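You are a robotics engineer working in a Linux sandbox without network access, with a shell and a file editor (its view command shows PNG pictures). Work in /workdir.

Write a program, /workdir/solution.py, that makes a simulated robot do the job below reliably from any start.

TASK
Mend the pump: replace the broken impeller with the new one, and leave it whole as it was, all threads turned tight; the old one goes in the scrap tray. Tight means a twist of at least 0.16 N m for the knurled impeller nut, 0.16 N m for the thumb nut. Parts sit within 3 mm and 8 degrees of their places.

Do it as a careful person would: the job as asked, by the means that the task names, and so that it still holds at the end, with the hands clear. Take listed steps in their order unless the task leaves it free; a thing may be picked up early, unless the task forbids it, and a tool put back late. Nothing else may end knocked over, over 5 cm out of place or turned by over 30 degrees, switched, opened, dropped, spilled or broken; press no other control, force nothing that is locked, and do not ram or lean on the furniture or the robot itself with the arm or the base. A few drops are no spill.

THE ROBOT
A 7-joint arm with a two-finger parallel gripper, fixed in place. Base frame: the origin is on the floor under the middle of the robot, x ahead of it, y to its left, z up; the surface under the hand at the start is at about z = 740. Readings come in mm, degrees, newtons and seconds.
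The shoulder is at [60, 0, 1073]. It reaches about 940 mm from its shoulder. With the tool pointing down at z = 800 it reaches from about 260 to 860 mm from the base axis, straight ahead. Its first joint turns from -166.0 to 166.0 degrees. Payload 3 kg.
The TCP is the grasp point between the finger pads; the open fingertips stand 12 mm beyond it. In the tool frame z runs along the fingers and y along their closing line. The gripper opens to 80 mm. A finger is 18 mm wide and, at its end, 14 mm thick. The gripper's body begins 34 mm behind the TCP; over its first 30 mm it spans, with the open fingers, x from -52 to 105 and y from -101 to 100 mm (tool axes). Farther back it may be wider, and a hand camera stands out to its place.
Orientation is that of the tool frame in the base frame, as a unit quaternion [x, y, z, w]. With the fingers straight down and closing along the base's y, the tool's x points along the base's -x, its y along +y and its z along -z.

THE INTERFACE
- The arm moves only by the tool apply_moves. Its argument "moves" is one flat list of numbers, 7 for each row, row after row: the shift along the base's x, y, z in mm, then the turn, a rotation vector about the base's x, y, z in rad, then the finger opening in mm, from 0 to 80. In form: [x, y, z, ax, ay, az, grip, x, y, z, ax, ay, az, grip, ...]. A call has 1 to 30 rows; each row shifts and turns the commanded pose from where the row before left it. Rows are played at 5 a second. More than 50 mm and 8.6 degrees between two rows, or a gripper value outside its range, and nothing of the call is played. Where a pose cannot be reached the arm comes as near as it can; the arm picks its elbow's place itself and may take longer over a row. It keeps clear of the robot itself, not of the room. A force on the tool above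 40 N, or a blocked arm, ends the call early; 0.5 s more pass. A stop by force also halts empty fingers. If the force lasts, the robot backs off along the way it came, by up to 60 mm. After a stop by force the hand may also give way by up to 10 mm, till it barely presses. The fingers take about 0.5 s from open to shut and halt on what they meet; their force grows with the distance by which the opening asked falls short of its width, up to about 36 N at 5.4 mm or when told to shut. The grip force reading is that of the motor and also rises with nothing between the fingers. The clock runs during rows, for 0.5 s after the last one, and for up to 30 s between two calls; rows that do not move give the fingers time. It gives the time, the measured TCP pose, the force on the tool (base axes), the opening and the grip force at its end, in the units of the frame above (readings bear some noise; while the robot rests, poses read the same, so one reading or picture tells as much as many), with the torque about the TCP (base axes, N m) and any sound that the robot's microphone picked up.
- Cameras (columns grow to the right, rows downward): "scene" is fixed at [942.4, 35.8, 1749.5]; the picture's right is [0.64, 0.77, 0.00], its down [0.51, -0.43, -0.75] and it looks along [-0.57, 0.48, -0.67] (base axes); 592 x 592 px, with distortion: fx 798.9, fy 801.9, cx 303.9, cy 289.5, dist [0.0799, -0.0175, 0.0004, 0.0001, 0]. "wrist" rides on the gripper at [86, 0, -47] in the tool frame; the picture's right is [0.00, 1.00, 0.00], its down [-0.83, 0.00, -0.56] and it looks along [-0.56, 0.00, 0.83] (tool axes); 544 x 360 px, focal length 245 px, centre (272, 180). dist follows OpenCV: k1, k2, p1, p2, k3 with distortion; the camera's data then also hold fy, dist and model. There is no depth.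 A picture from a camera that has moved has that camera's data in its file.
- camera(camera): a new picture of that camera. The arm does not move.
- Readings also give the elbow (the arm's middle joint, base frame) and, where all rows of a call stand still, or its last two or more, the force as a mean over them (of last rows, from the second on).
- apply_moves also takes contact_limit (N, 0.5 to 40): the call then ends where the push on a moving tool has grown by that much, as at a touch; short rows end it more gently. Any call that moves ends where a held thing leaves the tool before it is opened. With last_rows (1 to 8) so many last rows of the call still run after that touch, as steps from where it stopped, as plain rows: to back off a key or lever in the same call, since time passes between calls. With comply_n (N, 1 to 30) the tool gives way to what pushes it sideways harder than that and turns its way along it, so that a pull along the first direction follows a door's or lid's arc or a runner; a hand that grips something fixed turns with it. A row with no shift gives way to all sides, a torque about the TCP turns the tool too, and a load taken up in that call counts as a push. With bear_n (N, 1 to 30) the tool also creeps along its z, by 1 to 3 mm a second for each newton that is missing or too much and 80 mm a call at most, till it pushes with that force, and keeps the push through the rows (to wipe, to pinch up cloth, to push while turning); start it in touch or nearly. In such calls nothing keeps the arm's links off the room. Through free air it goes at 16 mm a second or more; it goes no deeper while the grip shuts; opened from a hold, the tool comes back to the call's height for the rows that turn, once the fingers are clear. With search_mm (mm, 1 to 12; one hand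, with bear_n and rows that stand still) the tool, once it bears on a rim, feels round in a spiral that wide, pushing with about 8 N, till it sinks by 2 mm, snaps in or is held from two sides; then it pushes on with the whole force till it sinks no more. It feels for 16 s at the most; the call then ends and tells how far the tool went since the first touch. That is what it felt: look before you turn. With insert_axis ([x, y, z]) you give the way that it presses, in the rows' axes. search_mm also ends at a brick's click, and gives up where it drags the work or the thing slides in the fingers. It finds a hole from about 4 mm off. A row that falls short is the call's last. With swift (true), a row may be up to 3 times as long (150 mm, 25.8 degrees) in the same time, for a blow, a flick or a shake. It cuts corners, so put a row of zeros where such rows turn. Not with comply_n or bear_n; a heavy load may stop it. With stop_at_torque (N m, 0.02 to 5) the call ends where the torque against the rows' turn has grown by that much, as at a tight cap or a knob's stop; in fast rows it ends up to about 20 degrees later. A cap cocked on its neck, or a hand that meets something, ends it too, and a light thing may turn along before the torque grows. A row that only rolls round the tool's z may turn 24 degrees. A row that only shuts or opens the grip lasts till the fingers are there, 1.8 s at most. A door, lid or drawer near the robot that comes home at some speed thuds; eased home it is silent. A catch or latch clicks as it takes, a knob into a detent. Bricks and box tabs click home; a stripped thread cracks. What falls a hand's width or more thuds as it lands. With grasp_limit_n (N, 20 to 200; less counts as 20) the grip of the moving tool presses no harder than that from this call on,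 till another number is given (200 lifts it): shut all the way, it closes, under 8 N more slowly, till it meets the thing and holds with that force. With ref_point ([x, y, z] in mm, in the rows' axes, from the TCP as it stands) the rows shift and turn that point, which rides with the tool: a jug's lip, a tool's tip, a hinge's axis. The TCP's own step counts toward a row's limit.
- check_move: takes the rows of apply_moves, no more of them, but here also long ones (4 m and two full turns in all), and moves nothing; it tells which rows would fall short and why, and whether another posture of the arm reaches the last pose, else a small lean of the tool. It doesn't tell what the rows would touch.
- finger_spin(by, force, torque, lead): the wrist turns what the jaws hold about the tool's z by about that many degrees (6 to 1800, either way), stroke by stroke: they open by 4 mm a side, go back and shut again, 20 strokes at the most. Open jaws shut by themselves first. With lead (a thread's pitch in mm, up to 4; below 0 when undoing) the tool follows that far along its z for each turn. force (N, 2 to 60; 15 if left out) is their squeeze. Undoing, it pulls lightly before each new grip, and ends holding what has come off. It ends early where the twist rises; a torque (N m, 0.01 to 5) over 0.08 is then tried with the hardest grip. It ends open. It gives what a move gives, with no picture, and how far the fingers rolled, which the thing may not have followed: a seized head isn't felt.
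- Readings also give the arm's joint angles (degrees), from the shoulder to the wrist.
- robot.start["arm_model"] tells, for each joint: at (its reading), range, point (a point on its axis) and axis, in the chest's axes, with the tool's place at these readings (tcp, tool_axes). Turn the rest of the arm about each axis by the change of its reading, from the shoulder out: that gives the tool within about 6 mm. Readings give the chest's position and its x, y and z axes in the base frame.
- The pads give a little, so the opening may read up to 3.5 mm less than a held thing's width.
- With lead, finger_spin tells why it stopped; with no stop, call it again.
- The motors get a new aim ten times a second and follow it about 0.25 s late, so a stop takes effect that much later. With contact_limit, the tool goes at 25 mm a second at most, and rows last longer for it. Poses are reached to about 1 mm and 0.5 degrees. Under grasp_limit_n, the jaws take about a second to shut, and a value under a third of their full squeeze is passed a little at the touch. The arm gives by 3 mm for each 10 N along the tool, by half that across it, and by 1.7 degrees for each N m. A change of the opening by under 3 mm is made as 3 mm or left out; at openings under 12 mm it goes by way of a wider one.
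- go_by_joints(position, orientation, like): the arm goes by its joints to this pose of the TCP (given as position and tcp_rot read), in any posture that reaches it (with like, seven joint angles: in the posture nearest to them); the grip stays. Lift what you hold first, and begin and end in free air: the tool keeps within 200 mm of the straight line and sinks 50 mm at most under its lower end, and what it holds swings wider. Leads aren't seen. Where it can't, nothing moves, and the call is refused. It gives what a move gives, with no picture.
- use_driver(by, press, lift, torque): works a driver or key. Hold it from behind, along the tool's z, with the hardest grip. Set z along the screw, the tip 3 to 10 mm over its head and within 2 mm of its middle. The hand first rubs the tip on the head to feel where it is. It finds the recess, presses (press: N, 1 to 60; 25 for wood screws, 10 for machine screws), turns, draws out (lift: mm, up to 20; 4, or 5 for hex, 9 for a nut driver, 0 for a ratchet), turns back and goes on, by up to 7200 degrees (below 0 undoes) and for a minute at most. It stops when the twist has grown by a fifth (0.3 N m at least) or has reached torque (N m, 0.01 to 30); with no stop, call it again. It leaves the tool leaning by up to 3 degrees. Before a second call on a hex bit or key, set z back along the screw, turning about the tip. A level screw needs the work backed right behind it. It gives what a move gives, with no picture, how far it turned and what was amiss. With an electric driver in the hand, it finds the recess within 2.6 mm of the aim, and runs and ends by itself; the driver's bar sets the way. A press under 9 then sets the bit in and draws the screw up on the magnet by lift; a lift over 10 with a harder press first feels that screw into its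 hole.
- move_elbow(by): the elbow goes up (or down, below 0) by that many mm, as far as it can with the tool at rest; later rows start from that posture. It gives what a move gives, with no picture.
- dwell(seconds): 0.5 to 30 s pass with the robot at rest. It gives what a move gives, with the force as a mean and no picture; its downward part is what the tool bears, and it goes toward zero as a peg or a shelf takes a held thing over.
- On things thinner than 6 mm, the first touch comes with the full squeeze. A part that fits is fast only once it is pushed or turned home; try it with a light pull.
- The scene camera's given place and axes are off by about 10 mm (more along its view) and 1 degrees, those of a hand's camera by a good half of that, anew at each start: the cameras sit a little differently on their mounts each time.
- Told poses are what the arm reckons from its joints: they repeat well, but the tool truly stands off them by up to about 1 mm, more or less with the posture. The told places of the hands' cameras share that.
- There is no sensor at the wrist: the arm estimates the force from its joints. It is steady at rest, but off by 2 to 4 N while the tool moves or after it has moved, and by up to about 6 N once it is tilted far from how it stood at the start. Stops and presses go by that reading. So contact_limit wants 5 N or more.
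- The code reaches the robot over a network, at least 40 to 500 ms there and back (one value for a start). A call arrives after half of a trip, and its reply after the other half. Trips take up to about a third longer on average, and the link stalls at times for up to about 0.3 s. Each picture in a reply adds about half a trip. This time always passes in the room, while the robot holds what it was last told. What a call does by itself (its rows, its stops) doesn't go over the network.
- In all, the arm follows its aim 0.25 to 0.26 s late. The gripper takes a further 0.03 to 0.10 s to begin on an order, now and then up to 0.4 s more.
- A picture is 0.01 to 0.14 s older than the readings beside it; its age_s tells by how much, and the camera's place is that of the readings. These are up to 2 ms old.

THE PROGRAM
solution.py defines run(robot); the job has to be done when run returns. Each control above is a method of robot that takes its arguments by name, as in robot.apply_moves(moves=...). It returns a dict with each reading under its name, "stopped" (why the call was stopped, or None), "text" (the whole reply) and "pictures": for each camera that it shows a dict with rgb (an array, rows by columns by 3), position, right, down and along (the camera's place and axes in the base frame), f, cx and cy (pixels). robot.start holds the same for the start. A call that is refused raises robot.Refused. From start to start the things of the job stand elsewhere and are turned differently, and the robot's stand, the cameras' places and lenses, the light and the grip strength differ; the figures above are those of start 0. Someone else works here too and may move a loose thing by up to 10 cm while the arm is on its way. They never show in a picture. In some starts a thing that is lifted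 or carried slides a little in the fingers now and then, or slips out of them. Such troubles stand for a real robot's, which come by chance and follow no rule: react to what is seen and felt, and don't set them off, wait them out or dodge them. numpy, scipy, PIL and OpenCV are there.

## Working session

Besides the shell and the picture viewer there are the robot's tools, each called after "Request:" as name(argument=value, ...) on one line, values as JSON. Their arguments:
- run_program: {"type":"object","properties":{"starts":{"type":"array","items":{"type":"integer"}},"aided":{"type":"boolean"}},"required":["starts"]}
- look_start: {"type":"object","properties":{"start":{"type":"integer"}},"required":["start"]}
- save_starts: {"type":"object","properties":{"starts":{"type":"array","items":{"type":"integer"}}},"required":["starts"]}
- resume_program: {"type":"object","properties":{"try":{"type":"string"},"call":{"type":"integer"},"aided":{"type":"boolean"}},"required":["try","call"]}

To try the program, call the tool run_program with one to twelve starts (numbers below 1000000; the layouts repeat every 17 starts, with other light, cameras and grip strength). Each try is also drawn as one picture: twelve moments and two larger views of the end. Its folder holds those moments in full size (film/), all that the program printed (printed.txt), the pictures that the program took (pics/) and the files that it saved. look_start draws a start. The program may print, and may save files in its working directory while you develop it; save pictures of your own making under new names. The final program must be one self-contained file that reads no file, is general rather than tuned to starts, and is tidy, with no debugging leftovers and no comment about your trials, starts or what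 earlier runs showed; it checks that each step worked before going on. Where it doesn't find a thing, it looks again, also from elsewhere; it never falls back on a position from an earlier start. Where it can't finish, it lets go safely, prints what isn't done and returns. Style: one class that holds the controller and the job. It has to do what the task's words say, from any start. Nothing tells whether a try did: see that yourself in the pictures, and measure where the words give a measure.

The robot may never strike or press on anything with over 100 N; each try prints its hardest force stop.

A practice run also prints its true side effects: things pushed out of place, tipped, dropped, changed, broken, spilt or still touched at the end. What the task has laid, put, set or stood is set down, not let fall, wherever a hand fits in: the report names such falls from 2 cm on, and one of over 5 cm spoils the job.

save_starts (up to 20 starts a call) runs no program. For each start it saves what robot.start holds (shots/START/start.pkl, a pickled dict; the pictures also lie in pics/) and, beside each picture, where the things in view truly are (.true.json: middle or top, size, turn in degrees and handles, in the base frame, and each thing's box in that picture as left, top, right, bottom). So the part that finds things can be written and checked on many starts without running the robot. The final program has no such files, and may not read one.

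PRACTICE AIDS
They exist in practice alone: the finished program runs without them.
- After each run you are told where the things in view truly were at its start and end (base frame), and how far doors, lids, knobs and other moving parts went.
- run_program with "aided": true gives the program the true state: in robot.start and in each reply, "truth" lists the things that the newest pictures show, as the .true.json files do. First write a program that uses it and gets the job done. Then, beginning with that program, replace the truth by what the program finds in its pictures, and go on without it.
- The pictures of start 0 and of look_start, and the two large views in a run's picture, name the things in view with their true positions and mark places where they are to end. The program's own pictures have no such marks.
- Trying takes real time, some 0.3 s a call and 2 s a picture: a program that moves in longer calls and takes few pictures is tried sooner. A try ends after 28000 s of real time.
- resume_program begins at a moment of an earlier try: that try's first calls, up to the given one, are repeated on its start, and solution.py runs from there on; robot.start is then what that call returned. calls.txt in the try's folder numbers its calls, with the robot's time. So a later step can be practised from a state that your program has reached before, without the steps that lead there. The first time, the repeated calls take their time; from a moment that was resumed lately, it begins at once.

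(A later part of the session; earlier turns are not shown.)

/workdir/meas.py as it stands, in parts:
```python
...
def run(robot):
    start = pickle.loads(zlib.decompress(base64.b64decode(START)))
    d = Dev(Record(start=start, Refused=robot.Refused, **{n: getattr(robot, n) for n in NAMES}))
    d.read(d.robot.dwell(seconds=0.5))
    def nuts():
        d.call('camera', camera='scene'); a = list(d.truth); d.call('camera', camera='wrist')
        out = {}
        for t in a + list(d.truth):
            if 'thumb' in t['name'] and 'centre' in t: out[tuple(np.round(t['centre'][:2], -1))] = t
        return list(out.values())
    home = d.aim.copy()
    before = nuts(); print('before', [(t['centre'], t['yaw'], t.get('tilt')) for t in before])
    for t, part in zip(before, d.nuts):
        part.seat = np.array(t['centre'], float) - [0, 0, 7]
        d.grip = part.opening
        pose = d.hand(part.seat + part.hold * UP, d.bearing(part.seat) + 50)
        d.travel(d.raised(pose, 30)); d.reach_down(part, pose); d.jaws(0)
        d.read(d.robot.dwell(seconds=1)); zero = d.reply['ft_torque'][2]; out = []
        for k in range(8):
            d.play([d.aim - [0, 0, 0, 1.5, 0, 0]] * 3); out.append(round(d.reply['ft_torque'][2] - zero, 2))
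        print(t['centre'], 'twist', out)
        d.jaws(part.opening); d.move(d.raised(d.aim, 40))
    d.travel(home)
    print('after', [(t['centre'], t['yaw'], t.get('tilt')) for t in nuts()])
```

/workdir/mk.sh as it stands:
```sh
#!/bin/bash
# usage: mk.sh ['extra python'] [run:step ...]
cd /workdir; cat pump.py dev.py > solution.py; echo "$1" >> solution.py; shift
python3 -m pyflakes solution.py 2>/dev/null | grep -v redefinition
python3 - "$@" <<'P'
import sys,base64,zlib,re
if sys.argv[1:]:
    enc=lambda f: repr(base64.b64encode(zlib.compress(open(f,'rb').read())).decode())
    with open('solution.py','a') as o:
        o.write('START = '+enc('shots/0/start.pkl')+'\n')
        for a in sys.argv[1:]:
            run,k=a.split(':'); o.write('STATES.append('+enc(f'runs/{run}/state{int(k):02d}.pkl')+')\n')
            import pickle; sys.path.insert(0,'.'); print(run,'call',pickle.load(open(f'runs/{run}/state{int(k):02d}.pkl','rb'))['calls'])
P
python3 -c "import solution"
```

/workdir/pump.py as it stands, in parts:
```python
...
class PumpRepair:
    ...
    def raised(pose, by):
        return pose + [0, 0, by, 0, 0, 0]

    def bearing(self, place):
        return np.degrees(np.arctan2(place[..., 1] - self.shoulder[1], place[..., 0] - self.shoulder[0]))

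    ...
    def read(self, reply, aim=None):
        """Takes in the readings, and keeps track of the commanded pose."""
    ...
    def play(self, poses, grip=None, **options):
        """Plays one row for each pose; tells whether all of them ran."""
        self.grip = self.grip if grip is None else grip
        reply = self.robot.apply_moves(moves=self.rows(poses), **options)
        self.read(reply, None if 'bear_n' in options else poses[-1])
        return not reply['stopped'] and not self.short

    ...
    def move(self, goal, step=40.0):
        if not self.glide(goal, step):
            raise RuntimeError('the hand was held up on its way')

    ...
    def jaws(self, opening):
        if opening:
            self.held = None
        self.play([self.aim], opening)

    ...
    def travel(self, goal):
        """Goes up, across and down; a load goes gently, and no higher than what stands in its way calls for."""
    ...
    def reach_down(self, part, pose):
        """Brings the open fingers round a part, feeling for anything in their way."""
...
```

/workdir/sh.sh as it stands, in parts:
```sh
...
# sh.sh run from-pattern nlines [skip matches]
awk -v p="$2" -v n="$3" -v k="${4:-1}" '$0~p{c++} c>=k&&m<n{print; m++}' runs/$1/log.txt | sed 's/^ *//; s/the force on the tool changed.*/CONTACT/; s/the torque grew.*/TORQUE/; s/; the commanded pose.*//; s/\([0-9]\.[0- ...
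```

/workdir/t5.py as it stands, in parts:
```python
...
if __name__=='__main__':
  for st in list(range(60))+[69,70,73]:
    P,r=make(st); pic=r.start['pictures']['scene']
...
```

Request:
resume_program(try="044_start104", call=612, aided=true)

```text
start 104: the program ran to its end; ended at 1295 s after 57 calls; force stops 0; side effects: none; picture: runs/046_start104/film.png
truly, at the start (base frame, mm): new impeller middle [182.0, 569.0, 753.0], turned 136.0 degrees; suction plate middle [50.0, 715.0, 815.0], turned 0.0 degrees; strainer cage middle [50.0, 715.0, 831.0], turned 0.0 degrees; thumb nut middle [50.0, 769.0, 845.0], turned 0.0 degrees; thumb nut middle [3.0, 688.0, 845.0], turned 0.0 degrees; thumb nut middle [97.0, 688.0, 845.0], turned 0.0 degrees; scrap top [254.0, 759.0, 744.0], turned -177.0 degrees; scrap tray middle [254.0, 759.0, 755.0], turned -177.0 degrees
truly, at the end (base frame, mm): suction plate middle [50.0, 715.0, 815.0], turned 0.0 degrees; strainer cage middle [50.0, 715.0, 831.0], turned 0.0 degrees; thumb nut middle [50.0, 769.0, 845.0], turned 51.0 degrees; thumb nut middle [3.0, 688.0, 845.0], turned 96.0 degrees; thumb nut middle [97.0, 688.0, 845.0], turned 112.0 degrees; broken impeller middle [252.0, 750.0, 757.0], turned 36.0 degrees; scrap top [254.0, 759.0, 744.0], turned -177.0 degrees; leaflet middle [142.0, 1004.0, 873.0], turned 12.0 degrees; scrap tray middle [254.0, 759.0, 755.0], turned -177.0 degrees
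before [([50.0, 769.0, 845.0], 51.0, 0), ([3.0, 688.0, 845.0], 96.0, 0), ([97.0, 688.0, 845.0], 112.0, 0)]
[50.0, 769.0, 845.0] twist [0.28, 0.26, 0.21, 0.06, 0.13, 0.1, 0.19, 0.04]
[3.0, 688.0, 845.0] twist [0.09, -0.06, -0.02, 0.05, -0.1, -0.03, -0.09, -0.01]
[97.0, 688.0, 845.0] twist [0.07, 0.27, 0.0, -0.14, 0.09, 0.1, 0.26, 0.04]
after [([50.0, 769.0, 845.0], 51.0, 0), ([3.0, 688.0, 845.0], 96.0, 0), ([97.0, 688.0, 845.0], 112.0, 0)]
```

Request:
resume_program(try="044_start111", call=681, aided=true)

```text
start 111: the program ran to its end; ended at 1455 s after 57 calls; force stops 0; side effects: none; picture: runs/047_start111/film.png
truly, at the start (base frame, mm): new impeller middle [411.0, 507.0, 753.0], turned 38.0 degrees; suction plate middle [470.0, 329.0, 815.0], turned -45.0 degrees; strainer cage middle [470.0, 329.0, 831.0], turned -45.0 degrees; thumb nut middle [508.0, 367.0, 845.0], turned -45.0 degrees; thumb nut middle [418.0, 343.0, 845.0], turned -45.0 degrees; thumb nut middle [484.0, 277.0, 845.0], turned -45.0 degrees; scrap top [695.0, 106.0, 744.0], turned 20.0 degrees
truly, at the end (base frame, mm): suction plate middle [470.0, 329.0, 815.0], turned -45.0 degrees; strainer cage middle [470.0, 329.0, 831.0], turned -45.0 degrees; thumb nut middle [508.0, 367.0, 845.0], turned 64.0 degrees; thumb nut middle [418.0, 343.0, 845.0], turned 63.0 degrees; thumb nut middle [484.0, 277.0, 845.0], turned 133.0 degrees; broken impeller middle [694.0, 109.0, 757.0], turned -30.0 degrees; scrap top [695.0, 106.0, 744.0], turned 20.0 degrees; leaflet middle [715.0, 468.0, 873.0], turned -53.0 degrees; scrap tray middle [695.0, 106.0, 755.0], turned 20.0 degrees
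before [([508.0, 367.0, 845.0], 64.0, 0), ([418.0, 343.0, 845.0], 64.0, 0), ([484.0, 277.0, 845.0], 133.0, 0)]
[508.0, 367.0, 845.0] twist [0.31, 0.08, 0.21, 0.13, 0.15, 0.15, 0.06, 0.23]
[418.0, 343.0, 845.0] twist [0.32, 0.19, 0.2, 0.24, 0.03, 0.1, 0.11, -0.17]
[484.0, 277.0, 845.0] twist [0.13, 0.15, 0.07, 0.05, 0.11, 0.14, 0.07, 0.05]
after [([508.0, 367.0, 845.0], 64.0, 0), ([418.0, 343.0, 845.0], 63.0, 0), ([484.0, 277.0, 845.0], 133.0, 0)]
```

```bash
cd /workdir && python3 - <<'P'
import base64,zlib
m=open('meas.py').read()
a=m.index("        d.travel(d.raised(pose, 30))"); b=m.index("        d.jaws(part.opening); d.move")
m=m[:a]+'''        d.travel(d.raised(pose, 30)); d.reach_down(part, pose)
        res = []
        for opening in (part.opening, 0):
            d.jaws(part.opening); d.move(pose); d.jaws(opening); out = []
            d.play([d.aim - [0, 0, 0, 2 * (k + 1), 0, 0] for k in range(5)])
            for k in range(20):
                d.play([d.aim - [0, 0, 0, 3, 0, 0]]); out.append(d.reply['ft_torque'][2])
            res.append(out)
        res = np.array(res)
        print(t['centre'], 'twist %%.2f +- %%.2f' %% (res[1].mean() - res[0].mean(), np.hypot(*res.std(1)) / 20 ** 0.5), 'w', d.width, 'gf', d.reply['grasp_force'])
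'''+m[b:]
open('meas.py','w').write(m)
s=m % base64.b64encode(zlib.compress(open('shots/0/start.pkl','rb').read())).decode()
open('solution.py','w').write(open('pump.py').read()+open('dev.py').read()+s)
P
python3 -c "import solution"
```

```text
(no output)
```

Request:
resume_program(try="044_start111", call=681, aided=true)

```text
start 111: the program ran to its end; ended at 1552 s after 172 calls; force stops 0; side effects: none; picture: runs/048_start111/film.png
truly, at the start (base frame, mm): new impeller middle [411.0, 507.0, 753.0], turned 38.0 degrees; suction plate middle [470.0, 329.0, 815.0], turned -45.0 degrees; strainer cage middle [470.0, 329.0, 831.0], turned -45.0 degrees; thumb nut middle [508.0, 367.0, 845.0], turned -45.0 degrees; thumb nut middle [418.0, 343.0, 845.0], turned -45.0 degrees; thumb nut middle [484.0, 277.0, 845.0], turned -45.0 degrees; scrap top [695.0, 106.0, 744.0], turned 20.0 degrees
truly, at the end (base frame, mm): suction plate middle [470.0, 329.0, 815.0], turned -45.0 degrees; strainer cage middle [470.0, 329.0, 831.0], turned -45.0 degrees; thumb nut middle [508.0, 367.0, 845.0], turned 63.0 degrees; thumb nut middle [418.0, 343.0, 845.0], turned 62.0 degrees; thumb nut middle [484.0, 277.0, 845.0], turned 132.0 degrees; broken impeller middle [694.0, 109.0, 757.0], turned -30.0 degrees; scrap top [695.0, 106.0, 744.0], turned 20.0 degrees; leaflet middle [715.0, 468.0, 873.0], turned -53.0 degrees; scrap tray middle [695.0, 106.0, 755.0], turned 20.0 degrees
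before [([508.0, 367.0, 845.0], 64.0, 0), ([418.0, 343.0, 845.0], 64.0, 0), ([484.0, 277.0, 845.0], 133.0, 0)]
[508.0, 367.0, 845.0] twist 0.23 +- 0.02 w 24.1 gf 32.3
[418.0, 343.0, 845.0] twist 0.13 +- 0.05 w 24.1 gf 32.4
[484.0, 277.0, 845.0] twist 0.27 +- 0.03 w 23.8 gf 32.2
after [([508.0, 367.0, 845.0], 63.0, 0), ([418.0, 343.0, 845.0], 62.0, 0), ([484.0, 277.0, 845.0], 132.0, 0)]
```

Request:
resume_program(try="044_start104", call=612, aided=true)

```text
start 104: the program ran to its end; ended at 1393 s after 179 calls; force stops 0; side effects: none; picture: runs/049_start104/film.png
truly, at the start (base frame, mm): new impeller middle [182.0, 569.0, 753.0], turned 136.0 degrees; suction plate middle [50.0, 715.0, 815.0], turned 0.0 degrees; strainer cage middle [50.0, 715.0, 831.0], turned 0.0 degrees; thumb nut middle [50.0, 769.0, 845.0], turned 0.0 degrees; thumb nut middle [3.0, 688.0, 845.0], turned 0.0 degrees; thumb nut middle [97.0, 688.0, 845.0], turned 0.0 degrees; scrap top [254.0, 759.0, 744.0], turned -177.0 degrees; scrap tray middle [254.0, 759.0, 755.0], turned -177.0 degrees
truly, at the end (base frame, mm): suction plate middle [50.0, 715.0, 815.0], turned 0.0 degrees; strainer cage middle [50.0, 715.0, 831.0], turned 0.0 degrees; thumb nut middle [50.0, 769.0, 845.0], turned 50.0 degrees; thumb nut middle [3.0, 688.0, 845.0], turned 95.0 degrees; thumb nut middle [97.0, 688.0, 845.0], turned 111.0 degrees; broken impeller middle [252.0, 750.0, 757.0], turned 36.0 degrees; scrap top [254.0, 759.0, 744.0], turned -177.0 degrees; leaflet middle [142.0, 1004.0, 873.0], turned 12.0 degrees; scrap tray middle [254.0, 759.0, 755.0], turned -177.0 degrees
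before [([50.0, 769.0, 845.0], 51.0, 0), ([3.0, 688.0, 845.0], 96.0, 0), ([97.0, 688.0, 845.0], 112.0, 0)]
[50.0, 769.0, 845.0] twist 0.29 +- 0.02 w 23.8 gf 36.8
[3.0, 688.0, 845.0] twist 0.25 +- 0.02 w 23.5 gf 37.2
[97.0, 688.0, 845.0] twist 0.30 +- 0.03 w 24.1 gf 36.8
after [([50.0, 769.0, 845.0], 50.0, 0), ([3.0, 688.0, 845.0], 95.0, 0), ([97.0, 688.0, 845.0], 111.0, 0)]
```

Request:
resume_program(try="044_start109", call=649, aided=true)

```text
start 109: the program ran to its end; ended at 1664 s after 178 calls; force stops 0; side effects: none; picture: runs/050_start109/film.png
truly, at the start (base frame, mm): new impeller middle [244.0, 584.0, 753.0], turned 44.0 degrees; suction plate middle [150.0, 715.0, 815.0], turned 0.0 degrees; strainer cage middle [150.0, 715.0, 831.0], turned 0.0 degrees; thumb nut middle [150.0, 769.0, 845.0], turned 0.0 degrees; thumb nut middle [103.0, 688.0, 845.0], turned 0.0 degrees; thumb nut middle [197.0, 688.0, 845.0], turned 0.0 degrees; scrap top [352.0, 743.0, 744.0], turned -21.0 degrees
truly, at the end (base frame, mm): suction plate middle [150.0, 715.0, 815.0], turned 0.0 degrees; strainer cage middle [150.0, 716.0, 831.0], turned 0.0 degrees; thumb nut middle [150.0, 769.0, 845.0], turned 111.0 degrees; thumb nut middle [103.0, 688.0, 845.0], turned 163.0 degrees; thumb nut middle [197.0, 688.0, 845.0], turned 112.0 degrees; broken impeller middle [346.0, 733.0, 757.0], turned 8.0 degrees; scrap top [352.0, 743.0, 744.0], turned -21.0 degrees; leaflet middle [198.0, 1029.0, 873.0], turned 4.0 degrees; scrap tray middle [352.0, 743.0, 755.0], turned -21.0 degrees
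before [([150.0, 769.0, 845.0], 113.0, 0), ([103.0, 688.0, 845.0], 164.0, 0), ([197.0, 688.0, 845.0], 113.0, 0)]
[150.0, 769.0, 845.0] twist 0.26 +- 0.03 w 24.2 gf 36.9
[103.0, 688.0, 845.0] twist 0.25 +- 0.03 w 23.9 gf 37.2
[197.0, 688.0, 845.0] twist 0.29 +- 0.02 w 24.2 gf 37.4
after [([150.0, 769.0, 845.0], 111.0, 0), ([103.0, 688.0, 845.0], 163.0, 0), ([197.0, 688.0, 845.0], 112.0, 0)]
```

```bash
cd /workdir && python3 - <<'P'
import base64,zlib
m=open('meas.py').read()
m=m.replace('d.bearing(part.seat) + 50','d.bearing(part.seat) + 105').replace('range(20)','range(60)').replace('20 ** 0.5','60 ** 0.5')
m=m.replace("d.reply['grasp_force'])\n","d.reply['grasp_force'], 'thirds', np.round((res[1] - res[0]).reshape(3, 20).mean(1), 2))\n")
s=m % base64.b64encode(zlib.compress(open('shots/0/start.pkl','rb').read())).decode()
open('solution.py','w').write(open('pump.py').read()+open('dev.py').read()+s)
P
python3 -c "import solution"
```

```text
(no output)
```

Request:
resume_program(try="044_start111", call=681, aided=true)

```text
start 111: the program ran to its end; ended at 1779 s after 416 calls; force stops 0; side effects: none; picture: runs/051_start111/film.png
truly, at the start (base frame, mm): new impeller middle [411.0, 507.0, 753.0], turned 38.0 degrees; suction plate middle [470.0, 329.0, 815.0], turned -45.0 degrees; strainer cage middle [470.0, 329.0, 831.0], turned -45.0 degrees; thumb nut middle [508.0, 367.0, 845.0], turned -45.0 degrees; thumb nut middle [418.0, 343.0, 845.0], turned -45.0 degrees; thumb nut middle [484.0, 277.0, 845.0], turned -45.0 degrees; scrap top [695.0, 106.0, 744.0], turned 20.0 degrees
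truly, at the end (base frame, mm): suction plate middle [470.0, 329.0, 815.0], turned -45.0 degrees; strainer cage middle [470.0, 329.0, 831.0], turned -45.0 degrees; thumb nut middle [508.0, 367.0, 845.0], turned 62.0 degrees; thumb nut middle [418.0, 343.0, 845.0], turned 61.0 degrees; thumb nut middle [484.0, 277.0, 845.0], turned 131.0 degrees; broken impeller middle [694.0, 109.0, 757.0], turned -30.0 degrees; scrap top [695.0, 106.0, 744.0], turned 20.0 degrees; leaflet middle [715.0, 468.0, 873.0], turned -53.0 degrees; scrap tray middle [695.0, 106.0, 755.0], turned 20.0 degrees
before [([508.0, 367.0, 845.0], 64.0, 0), ([418.0, 343.0, 845.0], 64.0, 0), ([484.0, 277.0, 845.0], 133.0, 0)]
[508.0, 367.0, 845.0] twist 0.13 +- 0.02 w 23.5 gf 31.7 thirds [0.08 0.11 0.2 ]
[418.0, 343.0, 845.0] twist 0.27 +- 0.02 w 23.8 gf 31.2 thirds [0.2  0.3  0.31]
[484.0, 277.0, 845.0] twist 0.19 +- 0.02 w 24.1 gf 31.9 thirds [0.08 0.25 0.23]
after [([508.0, 367.0, 845.0], 62.0, 0), ([418.0, 343.0, 845.0], 61.0, 0), ([484.0, 277.0, 845.0], 131.0, 0)]
```

```bash
cd /workdir && ./mk.sh ''
```

```text
(no output)
```

Request:
run_program(starts=[102,103,105,107], aided=true)

```text
start 102: the program ran to its end; ended at 1501 s after 690 calls; force stops 0; side effects: none; picture: runs/052_start102/film.png
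truly, at the start (base frame, mm): new impeller middle [315.0, 517.0, 753.0], turned 45.0 degrees; suction plate middle [200.0, 665.0, 815.0], turned 0.0 degrees; strainer cage middle [200.0, 665.0, 831.0], turned 0.0 degrees; thumb nut middle [200.0, 719.0, 845.0], turned 0.0 degrees; thumb nut middle [153.0, 638.0, 845.0], turned 0.0 degrees; thumb nut middle [247.0, 638.0, 845.0], turned 0.0 degrees; scrap top [395.0, 687.0, 744.0], turned -63.0 degrees
truly, at the end (base frame, mm): suction plate middle [200.0, 666.0, 815.0], turned 0.0 degrees; strainer cage middle [199.0, 665.0, 831.0], turned 0.0 degrees; thumb nut middle [200.0, 719.0, 845.0], turned 113.0 degrees; thumb nut middle [153.0, 638.0, 845.0], turned 109.0 degrees; thumb nut middle [247.0, 638.0, 845.0], turned 109.0 degrees; broken impeller middle [394.0, 687.0, 757.0], turned 64.0 degrees; scrap top [395.0, 687.0, 744.0], turned -63.0 degrees; scrap tray middle [395.0, 687.0, 755.0], turned -63.0 degrees; leaflet middle [288.0, 994.0, 873.0], turned -8.0 degrees
379 TROUBLE the strainer cage slipped out of the fingers
397 SCAN strainer cage L29 True r185 z21 tilt0 | true err [-0.6, 0.5, 0.1] tilt 0
597 slid broken impeller [0.5, -0.0, 27.8, -0.4]
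625 TROUBLE the fingers missed the new impeller
644 SCAN new impeller L49 True r232 z13 tilt0 | true err [-0.3, 0.2, -0.3] tilt 0
672 SCAN new impeller L53 True r231 z13 tilt1 | true err [-0.6, 0.3, 0.1] tilt 0
923 TROUBLE the strainer cage slipped out of the fingers
942 SCAN strainer cage L72 True r174 z21 tilt1 | true err [-0.8, -0.2, 0.1] tilt 0
The pump is mended, and the broken impeller lies in the scrap tray.
t 1500.7 pics 91 calls 690

start 103: the program ran to its end; ended at 1688 s after 820 calls; force stops 0; side effects: none; picture: runs/052_start103/film.png
truly, at the start (base frame, mm): new impeller middle [336.0, 539.0, 753.0], turned -78.0 degrees; suction plate middle [0.0, 615.0, 815.0], turned 0.0 degrees; strainer cage middle [0.0, 615.0, 831.0], turned 0.0 degrees; thumb nut middle [0.0, 669.0, 845.0], turned 0.0 degrees; thumb nut middle [-47.0, 588.0, 845.0], turned 0.0 degrees; thumb nut middle [47.0, 588.0, 845.0], turned 0.0 degrees; scrap top [186.0, 565.0, 744.0], turned -19.0 degrees; scrap tray middle [186.0, 565.0, 755.0], turned -19.0 degrees
truly, at the end (base frame, mm): suction plate middle [-1.0, 614.0, 815.0], turned 0.0 degrees; strainer cage middle [0.0, 615.0, 831.0], turned 1.0 degrees; thumb nut middle [0.0, 669.0, 845.0], turned 107.0 degrees; thumb nut middle [-47.0, 588.0, 845.0], turned 110.0 degrees; thumb nut middle [47.0, 588.0, 845.0], turned -135.0 degrees; broken impeller middle [187.0, 566.0, 757.0], turned -103.0 degrees; scrap top [186.0, 565.0, 744.0], turned -19.0 degrees; leaflet middle [100.0, 904.0, 873.0], turned 3.0 degrees; scrap tray middle [186.0, 565.0, 755.0], turned -19.0 degrees
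817 SCAN thumb nut 3 L64 True r178 z7 tilt1 | true err [1.6, 0.5, -0.0] tilt 0
846 TROUBLE the fingers did not get hold of the thumb nut 3
864 SCAN thumb nut 3 L68 True r134 z8 tilt2 | true err [1.6, -0.6, 0.1] tilt 0
888 SCAN thumb nut 3 L72 True r135 z8 tilt2 | true err [1.4, 0.4, 0.0] tilt 0
919 TROUBLE the thumb nut 3 slipped out of the fingers
938 SCAN thumb nut 3 L76 True r137 z8 tilt1 | true err [0.2, 0.6, 0.7] tilt 0
966 TROUBLE the fingers did not get hold of the thumb nut 3
983 SCAN thumb nut 3 L80 True r137 z7 tilt2 | true err [0.2, 0.9, -0.4] tilt 0
1010 TROUBLE the fingers did not get hold of the thumb nut 3
1027 SCAN thumb nut 3 L84 True r137 z8 tilt2 | true err [0.5, 0.5, 0.6] tilt 0
1055 TROUBLE the fingers did not get hold of the thumb nut 3
1072 SCAN thumb nut 3 L88 True r136 z8 tilt5 | true err [0.7, -0.0, 0.8] tilt 0
1092 TROUBLE the fingers did not get hold of the thumb nut 3
1114 SCAN thumb nut 3 L92 True r137 z7 tilt2 | true err [0.8, 0.7, -0.0] tilt 0
1162 SCAN thumb nut 3 L96 True r176 z7 tilt2 | true err [1.4, 1.0, -0.2] tilt 0
1162 TROUBLE the thumb nut 3 needs a new grip
The pump is mended, and the broken impeller lies in the scrap tray.
t 1687.6 pics 111 calls 820

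start 105: the program ran to its end; ended at 1252 s after 615 calls; force stops 0; side effects: none; picture: runs/052_start105/film.png
truly, at the start (base frame, mm): new impeller middle [393.0, 600.0, 753.0], turned 91.0 degrees; suction plate middle [200.0, 715.0, 815.0], turned 0.0 degrees; strainer cage middle [200.0, 715.0, 831.0], turned 0.0 degrees; thumb nut middle [200.0, 769.0, 845.0], turned 0.0 degrees; thumb nut middle [153.0, 688.0, 845.0], turned 0.0 degrees; thumb nut middle [247.0, 688.0, 845.0], turned 0.0 degrees; scrap top [396.0, 786.0, 744.0], turned -29.0 degrees
truly, at the end (base frame, mm): suction plate middle [201.0, 715.0, 815.0], turned 0.0 degrees; strainer cage middle [200.0, 716.0, 831.0], turned 0.0 degrees; thumb nut middle [200.0, 769.0, 845.0], turned 52.0 degrees; thumb nut middle [153.0, 688.0, 845.0], turned 94.0 degrees; thumb nut middle [247.0, 688.0, 845.0], turned 110.0 degrees; broken impeller middle [393.0, 771.0, 757.0], turned 147.0 degrees; scrap top [397.0, 786.0, 744.0], turned -29.0 degrees; scrap tray middle [397.0, 786.0, 755.0], turned -29.0 degrees; leaflet middle [335.0, 1036.0, 873.0], turned 1.0 degrees
The pump is mended, and the broken impeller lies in the scrap tray.
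t 1252.2 pics 74 calls 615

start 107: the program ran to its end; ended at 1233 s after 607 calls; force stops 0; side effects: none; picture: runs/052_start107/film.png
truly, at the start (base frame, mm): new impeller middle [264.0, 509.0, 753.0], turned 27.0 degrees; suction plate middle [100.0, 615.0, 815.0], turned 0.0 degrees; strainer cage middle [100.0, 615.0, 831.0], turned 0.0 degrees; thumb nut middle [100.0, 669.0, 845.0], turned 0.0 degrees; thumb nut middle [53.0, 588.0, 845.0], turned 0.0 degrees; thumb nut middle [147.0, 588.0, 845.0], turned 0.0 degrees; scrap top [295.0, 667.0, 744.0], turned 25.0 degrees; scrap tray middle [295.0, 667.0, 755.0], turned 25.0 degrees
truly, at the end (base frame, mm): suction plate middle [100.0, 614.0, 815.0], turned 0.0 degrees; strainer cage middle [100.0, 614.0, 831.0], turned 0.0 degrees; thumb nut middle [100.0, 669.0, 845.0], turned 105.0 degrees; thumb nut middle [53.0, 588.0, 845.0], turned 106.0 degrees; thumb nut middle [147.0, 588.0, 845.0], turned 104.0 degrees; broken impeller middle [295.0, 668.0, 757.0], turned 70.0 degrees; scrap top [295.0, 667.0, 744.0], turned 25.0 degrees; leaflet middle [15.0, 922.0, 873.0], turned 12.0 degrees; scrap tray middle [295.0, 667.0, 755.0], turned 25.0 degrees
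The pump is mended, and the broken impeller lies in the scrap tray.
t 1233.4 pics 74 calls 607
```

```bash
cd /workdir && L=runs/052_start103/log.txt; n=$(grep -n '>put_on thumb nut 3' $L | head -1 | cut -d: -f1); grep "STEP 1 " $L | cut -c1-400; grep -n "calib" $L | tail -1; sed -n "$n,+150p" $L | cut -c1-230 | sed 's/ Tz [-0-9.]* / /; s/ gf [0-9.]* j3 [-0-9.]*//' | grep -v "LOOK" | head -120
```

```text
STEP 1 call 24 time 30.80 None ((thumb nut 1 [325.0, 650.0, 739.5]) (thumb nut 2 [85.0, 460.0, 739.5]) (thumb nut 3 [150.0, 710.0, 739.5]) (strainer cage [-200.0, 635.0, 739.5]) (suction plate [-165.0, 485.0, 739.5]) (impeller nut [265.0, 690.0, 739.5]))
24:calib [-2.5, -2.9, 2.4, 0.6, -0.7, -0.3] [1.4, 615.5, 739.5] -119.41 truth [0.0, 615.0, 809.5] yaw 0.0 tilt 0 err [1.4, 0.5, 0.0]
>put_on thumb nut 3
  seat thumb nut 3 False ([0.2, -0.0, 0.6] 0.83) d [104.5, 120.1, -98.0] truth [151.0, 708.0, 740.0] yaw 60.0 tilt 0 err [1.6, -0.5, -0.5]
  >pick thumb nut 3
    >pick_level thumb nut 3
      best thumb nut 3 (0.90 [152.6, 707.5, 754.0, 108.3, 0.0, 0.0]) gaps [4.4, 6.2, 7.0, 7.5] stretch 635.48 t 0.01
    >locate thumb nut 3
      >look_round thumb nut 3 [152.6, 707.5, 739.5] 200 200
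        #417 807.30 13r [153.1, 31.6, 12.5] a-99 g36  -> (155.50 659.50 940.10) F (1.50 -0.30 -0.90) w 36.30 
        #419 810.60 12r [-0.2, 0.1, -0.2] a90 g36  -> (155.70 659.50 940.10) F (0.20 0.30 -0.40) w 36.30 
        #421 814.00 12r [-0.2, 0.1, -0.2] a90 g36  -> (155.10 659.90 939.20) F (-1.60 0.50 -0.40) w 36.30 
        #423 817.40 12r [-0.0, 0.0, 0.1] a90 g36  -> (155.60 659.40 940.00) F (0.90 0.00 -2.60) w 36.30 
        SCAN thumb nut 3 L64 True r178 z7 tilt1 | true err [1.6, 0.5, -0.0] tilt 0 [152.6, 708.6, 740.0] [0.0, -0.0, 1.0] t 5.11
    >pick_level thumb nut 3
      best thumb nut 3 (0.90 [152.6, 708.6, 754.5, 108.3, 0.0, 0.0]) gaps [4.4, 6.6, 7.3, 7.8] stretch 636.49 t 0.01
    >pick_roughly thumb nut 3
      #425 check (every row is in reach) every row is in reach
      best thumb nut 3 (2.62 [152.6, 708.5, 755.5, 133.3, 10.9, 10.3] -14.08 0) gaps [5.2, 8.7, 9.3, 9.6] stretch 609.07 t 2.21
      #426 827.40 17r [-2.6, 48.7, -51.1] a-127 g40  -> (152.30 708.50 888.50) F (0.10 -0.30 -1.60) w 40.30 
      >settle [152.6, 708.5, 888.5, 133.3, 10.9, 10.3]
        #427 828.20 1r [0.1, 0.0, 0.0] a0 g40  -> (152.20 708.50 888.80) F (-0.70 -0.20 -1.20) w 40.30 
        #428 829.20 1r [0.3, 0.0, -0.2] a-0 g40  -> (152.40 708.50 888.90) F (-1.50 -0.30 -0.30) w 40.30 
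        #429 830.10 1r [0.2, 0.0, -0.3] a0 g40  -> (152.30 708.50 888.40) F (-0.90 -0.90 -0.20) w 40.30 
        #430 830.90 1r [0.2, 0.0, 0.1] a-0 g40  -> (152.60 708.60 888.80) F (-0.10 0.10 -1.00) w 40.30 
        #431 832.00 1r [0.0, -0.1, -0.2] a0 g40  -> (152.70 708.60 887.80) F (-0.60 -0.90 0.30) w 40.30 
      #432 838.70 30r [-0.1, -0.0, -117.1] a-0 g40 {'contact_limit': 8} -> (152.40 708.90 771.30) F (0.50 -0.30 0.10) w 40.30 
      #433 840.10 4r [0.1, -0.1, -15.7] a-0 g40 {'contact_limit': 8} -> (152.80 708.40 756.10) F (-0.40 -0.80 0.50) w 40.30 
      #434 841.00 1r [-0.1, 0.0, 0.4] a-0 g40  -> (152.80 708.40 755.90) F (-2.10 0.00 0.10) w 40.30 
      #435 842.20 1r [0.0, 0.0, 0.0] a0 g0  -> (152.70 708.40 755.80) F (-2.10 -0.10 0.10) w 0.00 
      #436 843.30 1r [0.0, 0.0, 0.0] a0 g40  -> (152.70 708.40 755.80) F (-2.10 -0.10 0.10) w 40.00 
      #437 845.80 9r [-0.1, 0.1, 132.6] a-0 g40  -> (153.30 708.40 888.00) F (-0.60 0.20 -0.10) w 40.00 
TROUBLE RuntimeError('the fingers did not get hold of the thumb nut 3')
scene truth [["suction plate", [-1.0, 614.0, 815.0], 0], ["strainer cage", [0.0, 614.0, 831.0], 0], ["knurled impeller nut", [0.0, 615.0, 821.0], 0], ["thumb nut", [323.0, 651.0, 747.0], 0], ["thumb nut", [83.0, 461.0, 747.0], 0],
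#439 847.60 dwell {'seconds': 1.0} -> (153.00 708.50 888.20) F (-1.20 0.70 0.10) w 40.00 
#440 848.60 1r [0.0, 0.0, 0.0] a0 g50  -> (153.00 708.50 888.20) F (-1.20 0.60 0.10) w 49.90 
#441 849.40 1r [0.0, 0.0, 0.2] a0 g50  -> (153.00 708.50 888.20) F (-1.20 0.60 0.00) w 49.90 
>put_on thumb nut 3
  seat thumb nut 3 False ([-0.0, 0.0, -0.0, 0.2, 0.3] 0.89) d [104.4, 121.2, -97.5] truth [61.0, 735.0, 740.0] yaw 66.0 tilt 0 err [91.6, -26.4, -0.0]
  >pick thumb nut 3
    >locate thumb nut 3
      >look_round thumb nut 3 [152.6, 708.6, 740.0] 200 200
        #442 853.70 18r [2.0, -48.5, 51.2] a-140 g50  -> (154.10 660.30 938.80) F (-1.40 -0.90 -1.50) w 49.90 
        #444 857.10 12r [0.3, -0.1, 0.2] a90 g50  -> (153.90 659.90 938.70) F (0.10 -1.50 -0.50) w 49.90 
        #446 860.60 12r [0.3, 0.0, 0.2] a90 g50  -> (154.80 660.00 939.00) F (-0.80 0.10 -1.80) w 49.90 
        #448 864.10 12r [0.1, 0.0, 0.2] a90 g50  -> (154.90 659.40 938.60) F (-1.00 0.30 -0.70) w 49.90 
        SCAN thumb nut 3 L68 True r134 z8 tilt2 | true err [1.6, -0.6, 0.1] tilt 0 [62.8, 734.4, 740.1] [-0.0, -0.0, 1.0] t 5.15
      >look_round thumb nut 3 [62.8, 734.4, 740.1] 110 200
        #450 876.30 30r [-81.8, -13.5, 0.3] a-238 g50  -> (73.80 647.80 939.10) F (1.00 0.20 -1.90) w 49.90 
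        #451 877.60 3r [-8.4, -1.8, 0.1] a-24 g50  -> (65.40 646.50 939.10) F (0.20 -0.30 -1.30) w 49.90 
        #453 881.00 12r [-0.1, -0.5, 0.1] a90 g50  -> (65.10 646.30 939.30) F (-1.20 0.30 -0.40) w 49.90 
        #455 884.30 12r [-0.0, -0.4, 0.1] a90 g50  -> (65.70 646.20 939.20) F (-1.20 0.10 -1.50) w 49.90 
        #457 887.70 12r [-0.2, -0.4, 0.1] a90 g50  -> (66.00 646.00 939.10) F (-0.10 0.30 -0.50) w 49.90 
        SCAN thumb nut 3 L72 True r135 z8 tilt2 | true err [1.4, 0.4, 0.0] tilt 0 [62.5, 735.3, 740.0] [-0.0, 0.0, 1.0] t 5.02
    >pick_level thumb nut 3
      best thumb nut 3 (0.75 [62.5, 735.3, 754.5, 273.3, 0.0, 0.0]) gaps [-46.5, -4.0, -4.0, -4.0] stretch 656.86 t 0.01
    >pick_roughly thumb nut 3
      #459 check (every row is in reach) every row is in reach
      best thumb nut 3 (3.86 [62.4, 735.4, 755.4, 95.3, -14.9, -1.4] 13.93 0) gaps [-17.9, -17.1, 1.9, 3.7] stretch 710.15 t 2.12
      #460 898.80 22r [-2.9, 90.1, -50.9] a-172 g40  -> (63.00 736.30 888.80) F (-0.20 1.20 -0.40) w 40.00 
      >settle [62.4, 735.4, 888.5, 95.3, -14.9, -1.4]
        #461 899.70 1r [-0.2, -0.3, -0.1] a0 g40  -> (62.90 736.20 888.40) F (0.10 -0.60 -2.20) w 40.00 
        #462 900.70 1r [-0.4, -0.5, 0.1] a0 g40  -> (62.60 735.80 888.50) F (0.70 -1.30 -0.60) w 40.00 
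        #463 901.60 1r [-0.2, -0.2, 0.0] a-0 g40  -> (62.50 735.50 888.70) F (-0.20 -1.00 -0.20) w 40.00 
      #464 908.50 30r [0.1, 0.2, -117.5] a-0 g40 {'contact_limit': 8} -> (62.40 735.40 771.30) F (-0.50 -2.20 -2.00) w 40.00 
      #465 909.80 4r [0.0, 0.0, -15.7] a-0 g40 {'contact_limit': 8} -> (62.30 736.10 768.40) F (0.70 1.00 -0.20) w 40.00 stopped in row 3: the force on the tool changed by as much as was asked; the command
      #466 911.20 4r [0.1, -0.7, -13.0] a-0 g40 {'contact_limit': 8} -> (61.80 736.00 763.70) F (0.30 -1.10 -2.00) w 40.00 stopped in row 4: the force on the tool changed by as much as was asked; the comma
      #467 912.80 3r [0.6, -0.6, -8.3] a-0 g40 {'contact_limit': 8} -> (63.10 735.30 759.20) F (0.50 -0.90 -0.80) w 40.00 stopped in row 3: the force on the tool changed by as much as was asked; the comman
      #468 914.00 1r [-0.7, 0.1, -3.8] a0 g40 {'contact_limit': 8} -> (61.70 735.00 757.40) F (-0.40 0.30 -1.20) w 40.00 stopped in row 1: the force on the tool changed by as much as was asked; the command
      #469 914.90 1r [0.7, 0.4, 0.0] a0 g40  -> (63.30 735.20 756.90) F (1.60 -0.50 -3.40) w 40.00 
      #470 916.00 1r [0.0, 0.0, 0.0] a0 g0  -> (63.40 735.30 757.00) F (1.70 -0.40 -3.20) w 23.80 
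  >slip_on thumb nut 3
  >park
    >set_down [-170.0, 650.0, 739.5]
      #471 check (every row is in reach) every row is in reach
      best thumb nut 3 (2.19 [-169.5, 650.0, 756.5, 175.2, -1.2, -13.9]) gaps [22.9, 23.6, 34.1, 37.7] stretch 632.54 t 0.41
      #472 919.00 16r [-232.4, -85.4, 48.5] a80 g0  -> (-60.50 689.70 851.40) F (-1.30 -0.50 -0.50) w 0.00 stopped in row 9: the held thing left the tool; the commanded pose is now the measured one
TROUBLE RuntimeError('the thumb nut 3 slipped out of the fingers')
scene truth [["suction plate", [-1.0, 614.0, 815.0], 0], ["strainer cage", [0.0, 614.0, 831.0], 0], ["thumb nut", [323.0, 651.0, 747.0], 0], ["thumb nut", [83.0, 461.0, 747.0], 0], ["thumb nut", [-32.0, 748.0, 747.0], 0], ["broken
#474 921.00 dwell {'seconds': 1.0} -> (-60.40 689.70 851.40) F (-1.20 -0.50 -0.50) w 0.00 
#475 922.10 1r [0.0, 0.0, 0.0] a0 g34  -> (-60.40 689.70 851.30) F (-1.20 -0.40 -0.50) w 33.90 
#476 923.10 2r [0.0, 0.0, 34.8] a0 g34  -> (-60.50 689.50 886.40) F (1.40 0.00 -1.70) w 33.90 
>put_on thumb nut 3
  seat thumb nut 3 False ([0.0, -0.1, -0.0, -1.0, -0.1] 0.88) d [-108.7, 102.3, -98.0] truth [-32.0, 748.0, 740.0] yaw 90.0 tilt 0 err [-28.5, -58.3, -0.5]
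  >pick thumb nut 3
    >locate thumb nut 3
      >look_round thumb nut 3 [-60.5, 689.7, 739.5] 200 200
        #477 927.10 16r [-9.6, -44.6, 53.3] a-126 g34  -> (-70.90 644.60 939.30) F (0.30 0.00 -0.80) w 33.90 
        #479 930.50 12r [0.3, 0.1, 0.1] a90 g34  -> (-70.60 645.00 938.90) F (-0.10 0.40 -1.60) w 33.90 
        #481 934.10 12r [0.2, 0.0, 0.2] a90 g34  -> (-70.20 645.20 939.20) F (-1.80 0.80 -1.20) w 33.90 
        #483 937.90 12r [0.1, -0.1, 0.1] a90 g34  -> (-69.60 645.10 939.30) F (0.70 -0.20 -1.60) w 33.90 
        SCAN thumb nut 3 L76 True r137 z8 tilt1 | true err [0.2, 0.6, 0.7] tilt 0 [-31.8, 748.4, 740.7] [0.0, 0.0, 1.0] t 5.01
    >pick_level thumb nut 3
      best thumb nut 3 (0.75 [-31.8, 748.4, 755.2, 273.3, 0.0, 0.0]) gaps [-64.6, -3.4, -3.4, 0.3] stretch 675.16 t 0.01
    >pick_roughly thumb nut 3
      #485 check (every row is in reach) every row is in reach
      best thumb nut 3 (1.98 [-31.8, 748.6, 755.7, 95.8, -9.9, -1.0] 8.80 0) gaps [-33.5, -4.6, -0.2, 2.2] stretch 710.24 t 2.11
      #486 949.10 24r [38.1, 103.5, -53.9] a-185 g40  -> (-32.00 748.30 886.20) F (0.70 -0.10 0.60) w 40.00 
      >settle [-31.8, 748.6, 885.5, 95.8, -9.9, -1.0]
        #487 950.00 1r [0.1, 0.1, -0.2] a0 g40  -> (-32.00 748.00 886.20) F (0.50 0.10 0.70) w 40.00 
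        #488 950.90 1r [0.1, 0.4, -0.5] a-0 g40  -> (-31.20 749.00 884.90) F (-0.10 -0.30 -0.80) w 40.00 
        #489 951.70 1r [-0.4, -0.3, 0.4] a-0 g40  -> (-31.80 747.90 886.20) F (0.30 0.50 -1.70) w 40.00 
        #490 952.60 1r [-0.0, 0.5, -0.5] a-0 g40  -> (-31.30 748.80 885.30) F (-0.40 0.30 -2.00) w 40.00 
        #491 953.50 1r [-0.4, -0.2, 0.2] a-0 g40  -> (-31.70 748.80 885.40) F (-0.40 0.40 -2.00) w 40.00 
      #492 959.60 30r [0.2, -0.1, -118.0] a0 g40 {'contact_limit': 8} -> (-32.70 749.40 788.60) F (0.20 -0.10 -0.40) w 40.00 stopped in row 27: the force on the tool changed by as much as was asked; the co
      #493 961.70 9r [0.9, -0.8, -32.9] a-0 g40 {'contact_limit': 8} -> (-31.60 747.70 773.50) F (1.10 -0.40 0.40) w 40.00 stopped in row 7: the force on the tool changed by as much as was asked; the comma
      #494 963.00 5r [-0.2, 0.9, -17.8] a-0 g40 {'contact_limit': 8} -> (-31.80 747.50 773.00) F (0.30 -1.40 -2.90) w 40.00 stopped in row 3: the force on the tool changed by as much as was asked; the comm
      #495 963.90 1r [-0.0, 1.1, 0.0] a-0 g40  -> (-32.60 749.00 773.30) F (1.10 0.90 -2.60) w 40.00 
      #496 966.20 8r [0.2, -0.1, 112.4] a0 g40  -> (-32.00 749.70 885.40) F (0.40 -0.10 -1.30) w 40.00 
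TROUBLE RuntimeError('the fingers did not get hold of the thumb nut 3')
scene truth [["suction plate", [-1.0, 614.0, 815.0], 0], ["strainer cage", [0.0, 615.0, 831.0], 0], ["knurled impeller nut", [0.0, 615.0, 821.0], 0], ["thumb nut", [323.0, 651.0, 747.0], 0], ["thumb nut", [83.0, 461.0, 747.0], 0],
#498 968.10 dwell {'seconds': 1.0} -> (-32.00 749.70 885.30) F (-0.40 -0.30 -0.70) w 40.00 
#499 969.10 1r [0.0, 0.0, 0.0] a0 g50  -> (-32.00 749.70 885.30) F (-0.40 -0.30 -0.70) w 49.90 
#500 970.00 1r [0.0, 0.0, 0.1] a0 g50  -> (-32.00 749.70 885.30) F (-0.50 -0.30 -0.70) w 49.90 
>put_on thumb nut 3
  seat thumb nut 3 False ([0.0, -0.0, -0.0, -0.2, -0.2] 0.85) d [-80.0, 161.0, -96.9] truth [-32.0, 748.0, 740.0] yaw 90.0 tilt 0 err [0.2, 0.4, 0.7]
  >pick thumb nut 3
    >locate thumb nut 3
      >look_round thumb nut 3 [-31.8, 748.4, 740.7] 200 200
        #501 973.00 11r [-13.0, -109.7, 54.2] a-86 g50  -> (-44.50 639.60 939.90) F (0.90 2.60 -1.90) w 49.90 
        #503 976.40 12r [-0.1, 0.1, -0.1] a90 g50  -> (-44.70 638.90 939.60) F (-0.30 -1.30 -0.70) w 49.90 
        #506 980.00 12r [-0.1, 0.3, -0.0] a90 g50  -> (-44.70 639.20 939.30) F (0.10 0.50 -2.40) w 49.90 
```

```bash
cd /workdir && cat lv.py && python3 lv.py 4 0.7 052_start103:61,62,63,64,65,66,67,68,89,90,91,92
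```

```text
import pickle,sys,cv2,numpy as np
from pump import *
def load(run,n):
    d=pickle.load(open(f'runs/{run}/L{int(n):03d}.pkl','rb')); d['pic']['rgb']=cv2.imdecode(d['pic']['rgb'],1)[...,::-1].copy(); return d
_S=pickle.load(open('shots/0/start.pkl','rb'))
def restore(run,n,state=None):
    d=load(run,n); r=Record(start=_S,Refused=KeyError,camera=lambda camera:{'pictures':{'wrist':d['pic']}}); P=PumpRepair(r)
    if state:
        st=pickle.load(open(f'runs/{run}/state{state:02d}.pkl','rb')); P.free,P.wall=st['free'],st['wall']
        for a,b in zip(P.things,st['things']):
            for k in ('place','yaw','spot','seat','rise','untouched'): setattr(a,k,getattr(b,k))
    for k in ('width','mount','tint','table','pump','pump_yaw','pose'): setattr(P,k,d[k])
    P.lens=Record(**d['lens']); v=P.look(); v.rgb=d['pic']['rgb']; return P,v,d
def tile(ims,n,out='v/a.png'):
    h=max(i.shape[0] for i in ims);w=max(i.shape[1] for i in ims)
    L=[np.pad(i,((0,h-i.shape[0]),(0,w-i.shape[1]),(0,0))) for i in ims]
    while len(L)%n: L.append(np.zeros_like(L[0]))
    cv2.imwrite(out,np.vstack([np.hstack(L[i:i+n]) for i in range(0,len(L),n)]))
if __name__=='__main__':
    ims=[]
    for a in sys.argv[3:]:
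        run,ns=a.split(':')
        for n in ns.split(','):
            P,v,d=restore(run,n); im=v.rgb[...,::-1].copy(); cs,_=cv2.findContours((v.sight>0).astype(np.uint8),cv2.RETR_LIST,cv2.CHAIN_APPROX_SIMPLE); cv2.drawContours(im,cs,-1,(255,0,255),1)
            im=cv2.resize(im,None,fx=float(sys.argv[2]),fy=float(sys.argv[2]),interpolation=cv2.INTER_CUBIC); cv2.putText(im,f'{run} {n}',(5,16),0,.5,(0,255,255),1); ims.append(im)
    tile(ims,int(sys.argv[1]))
```

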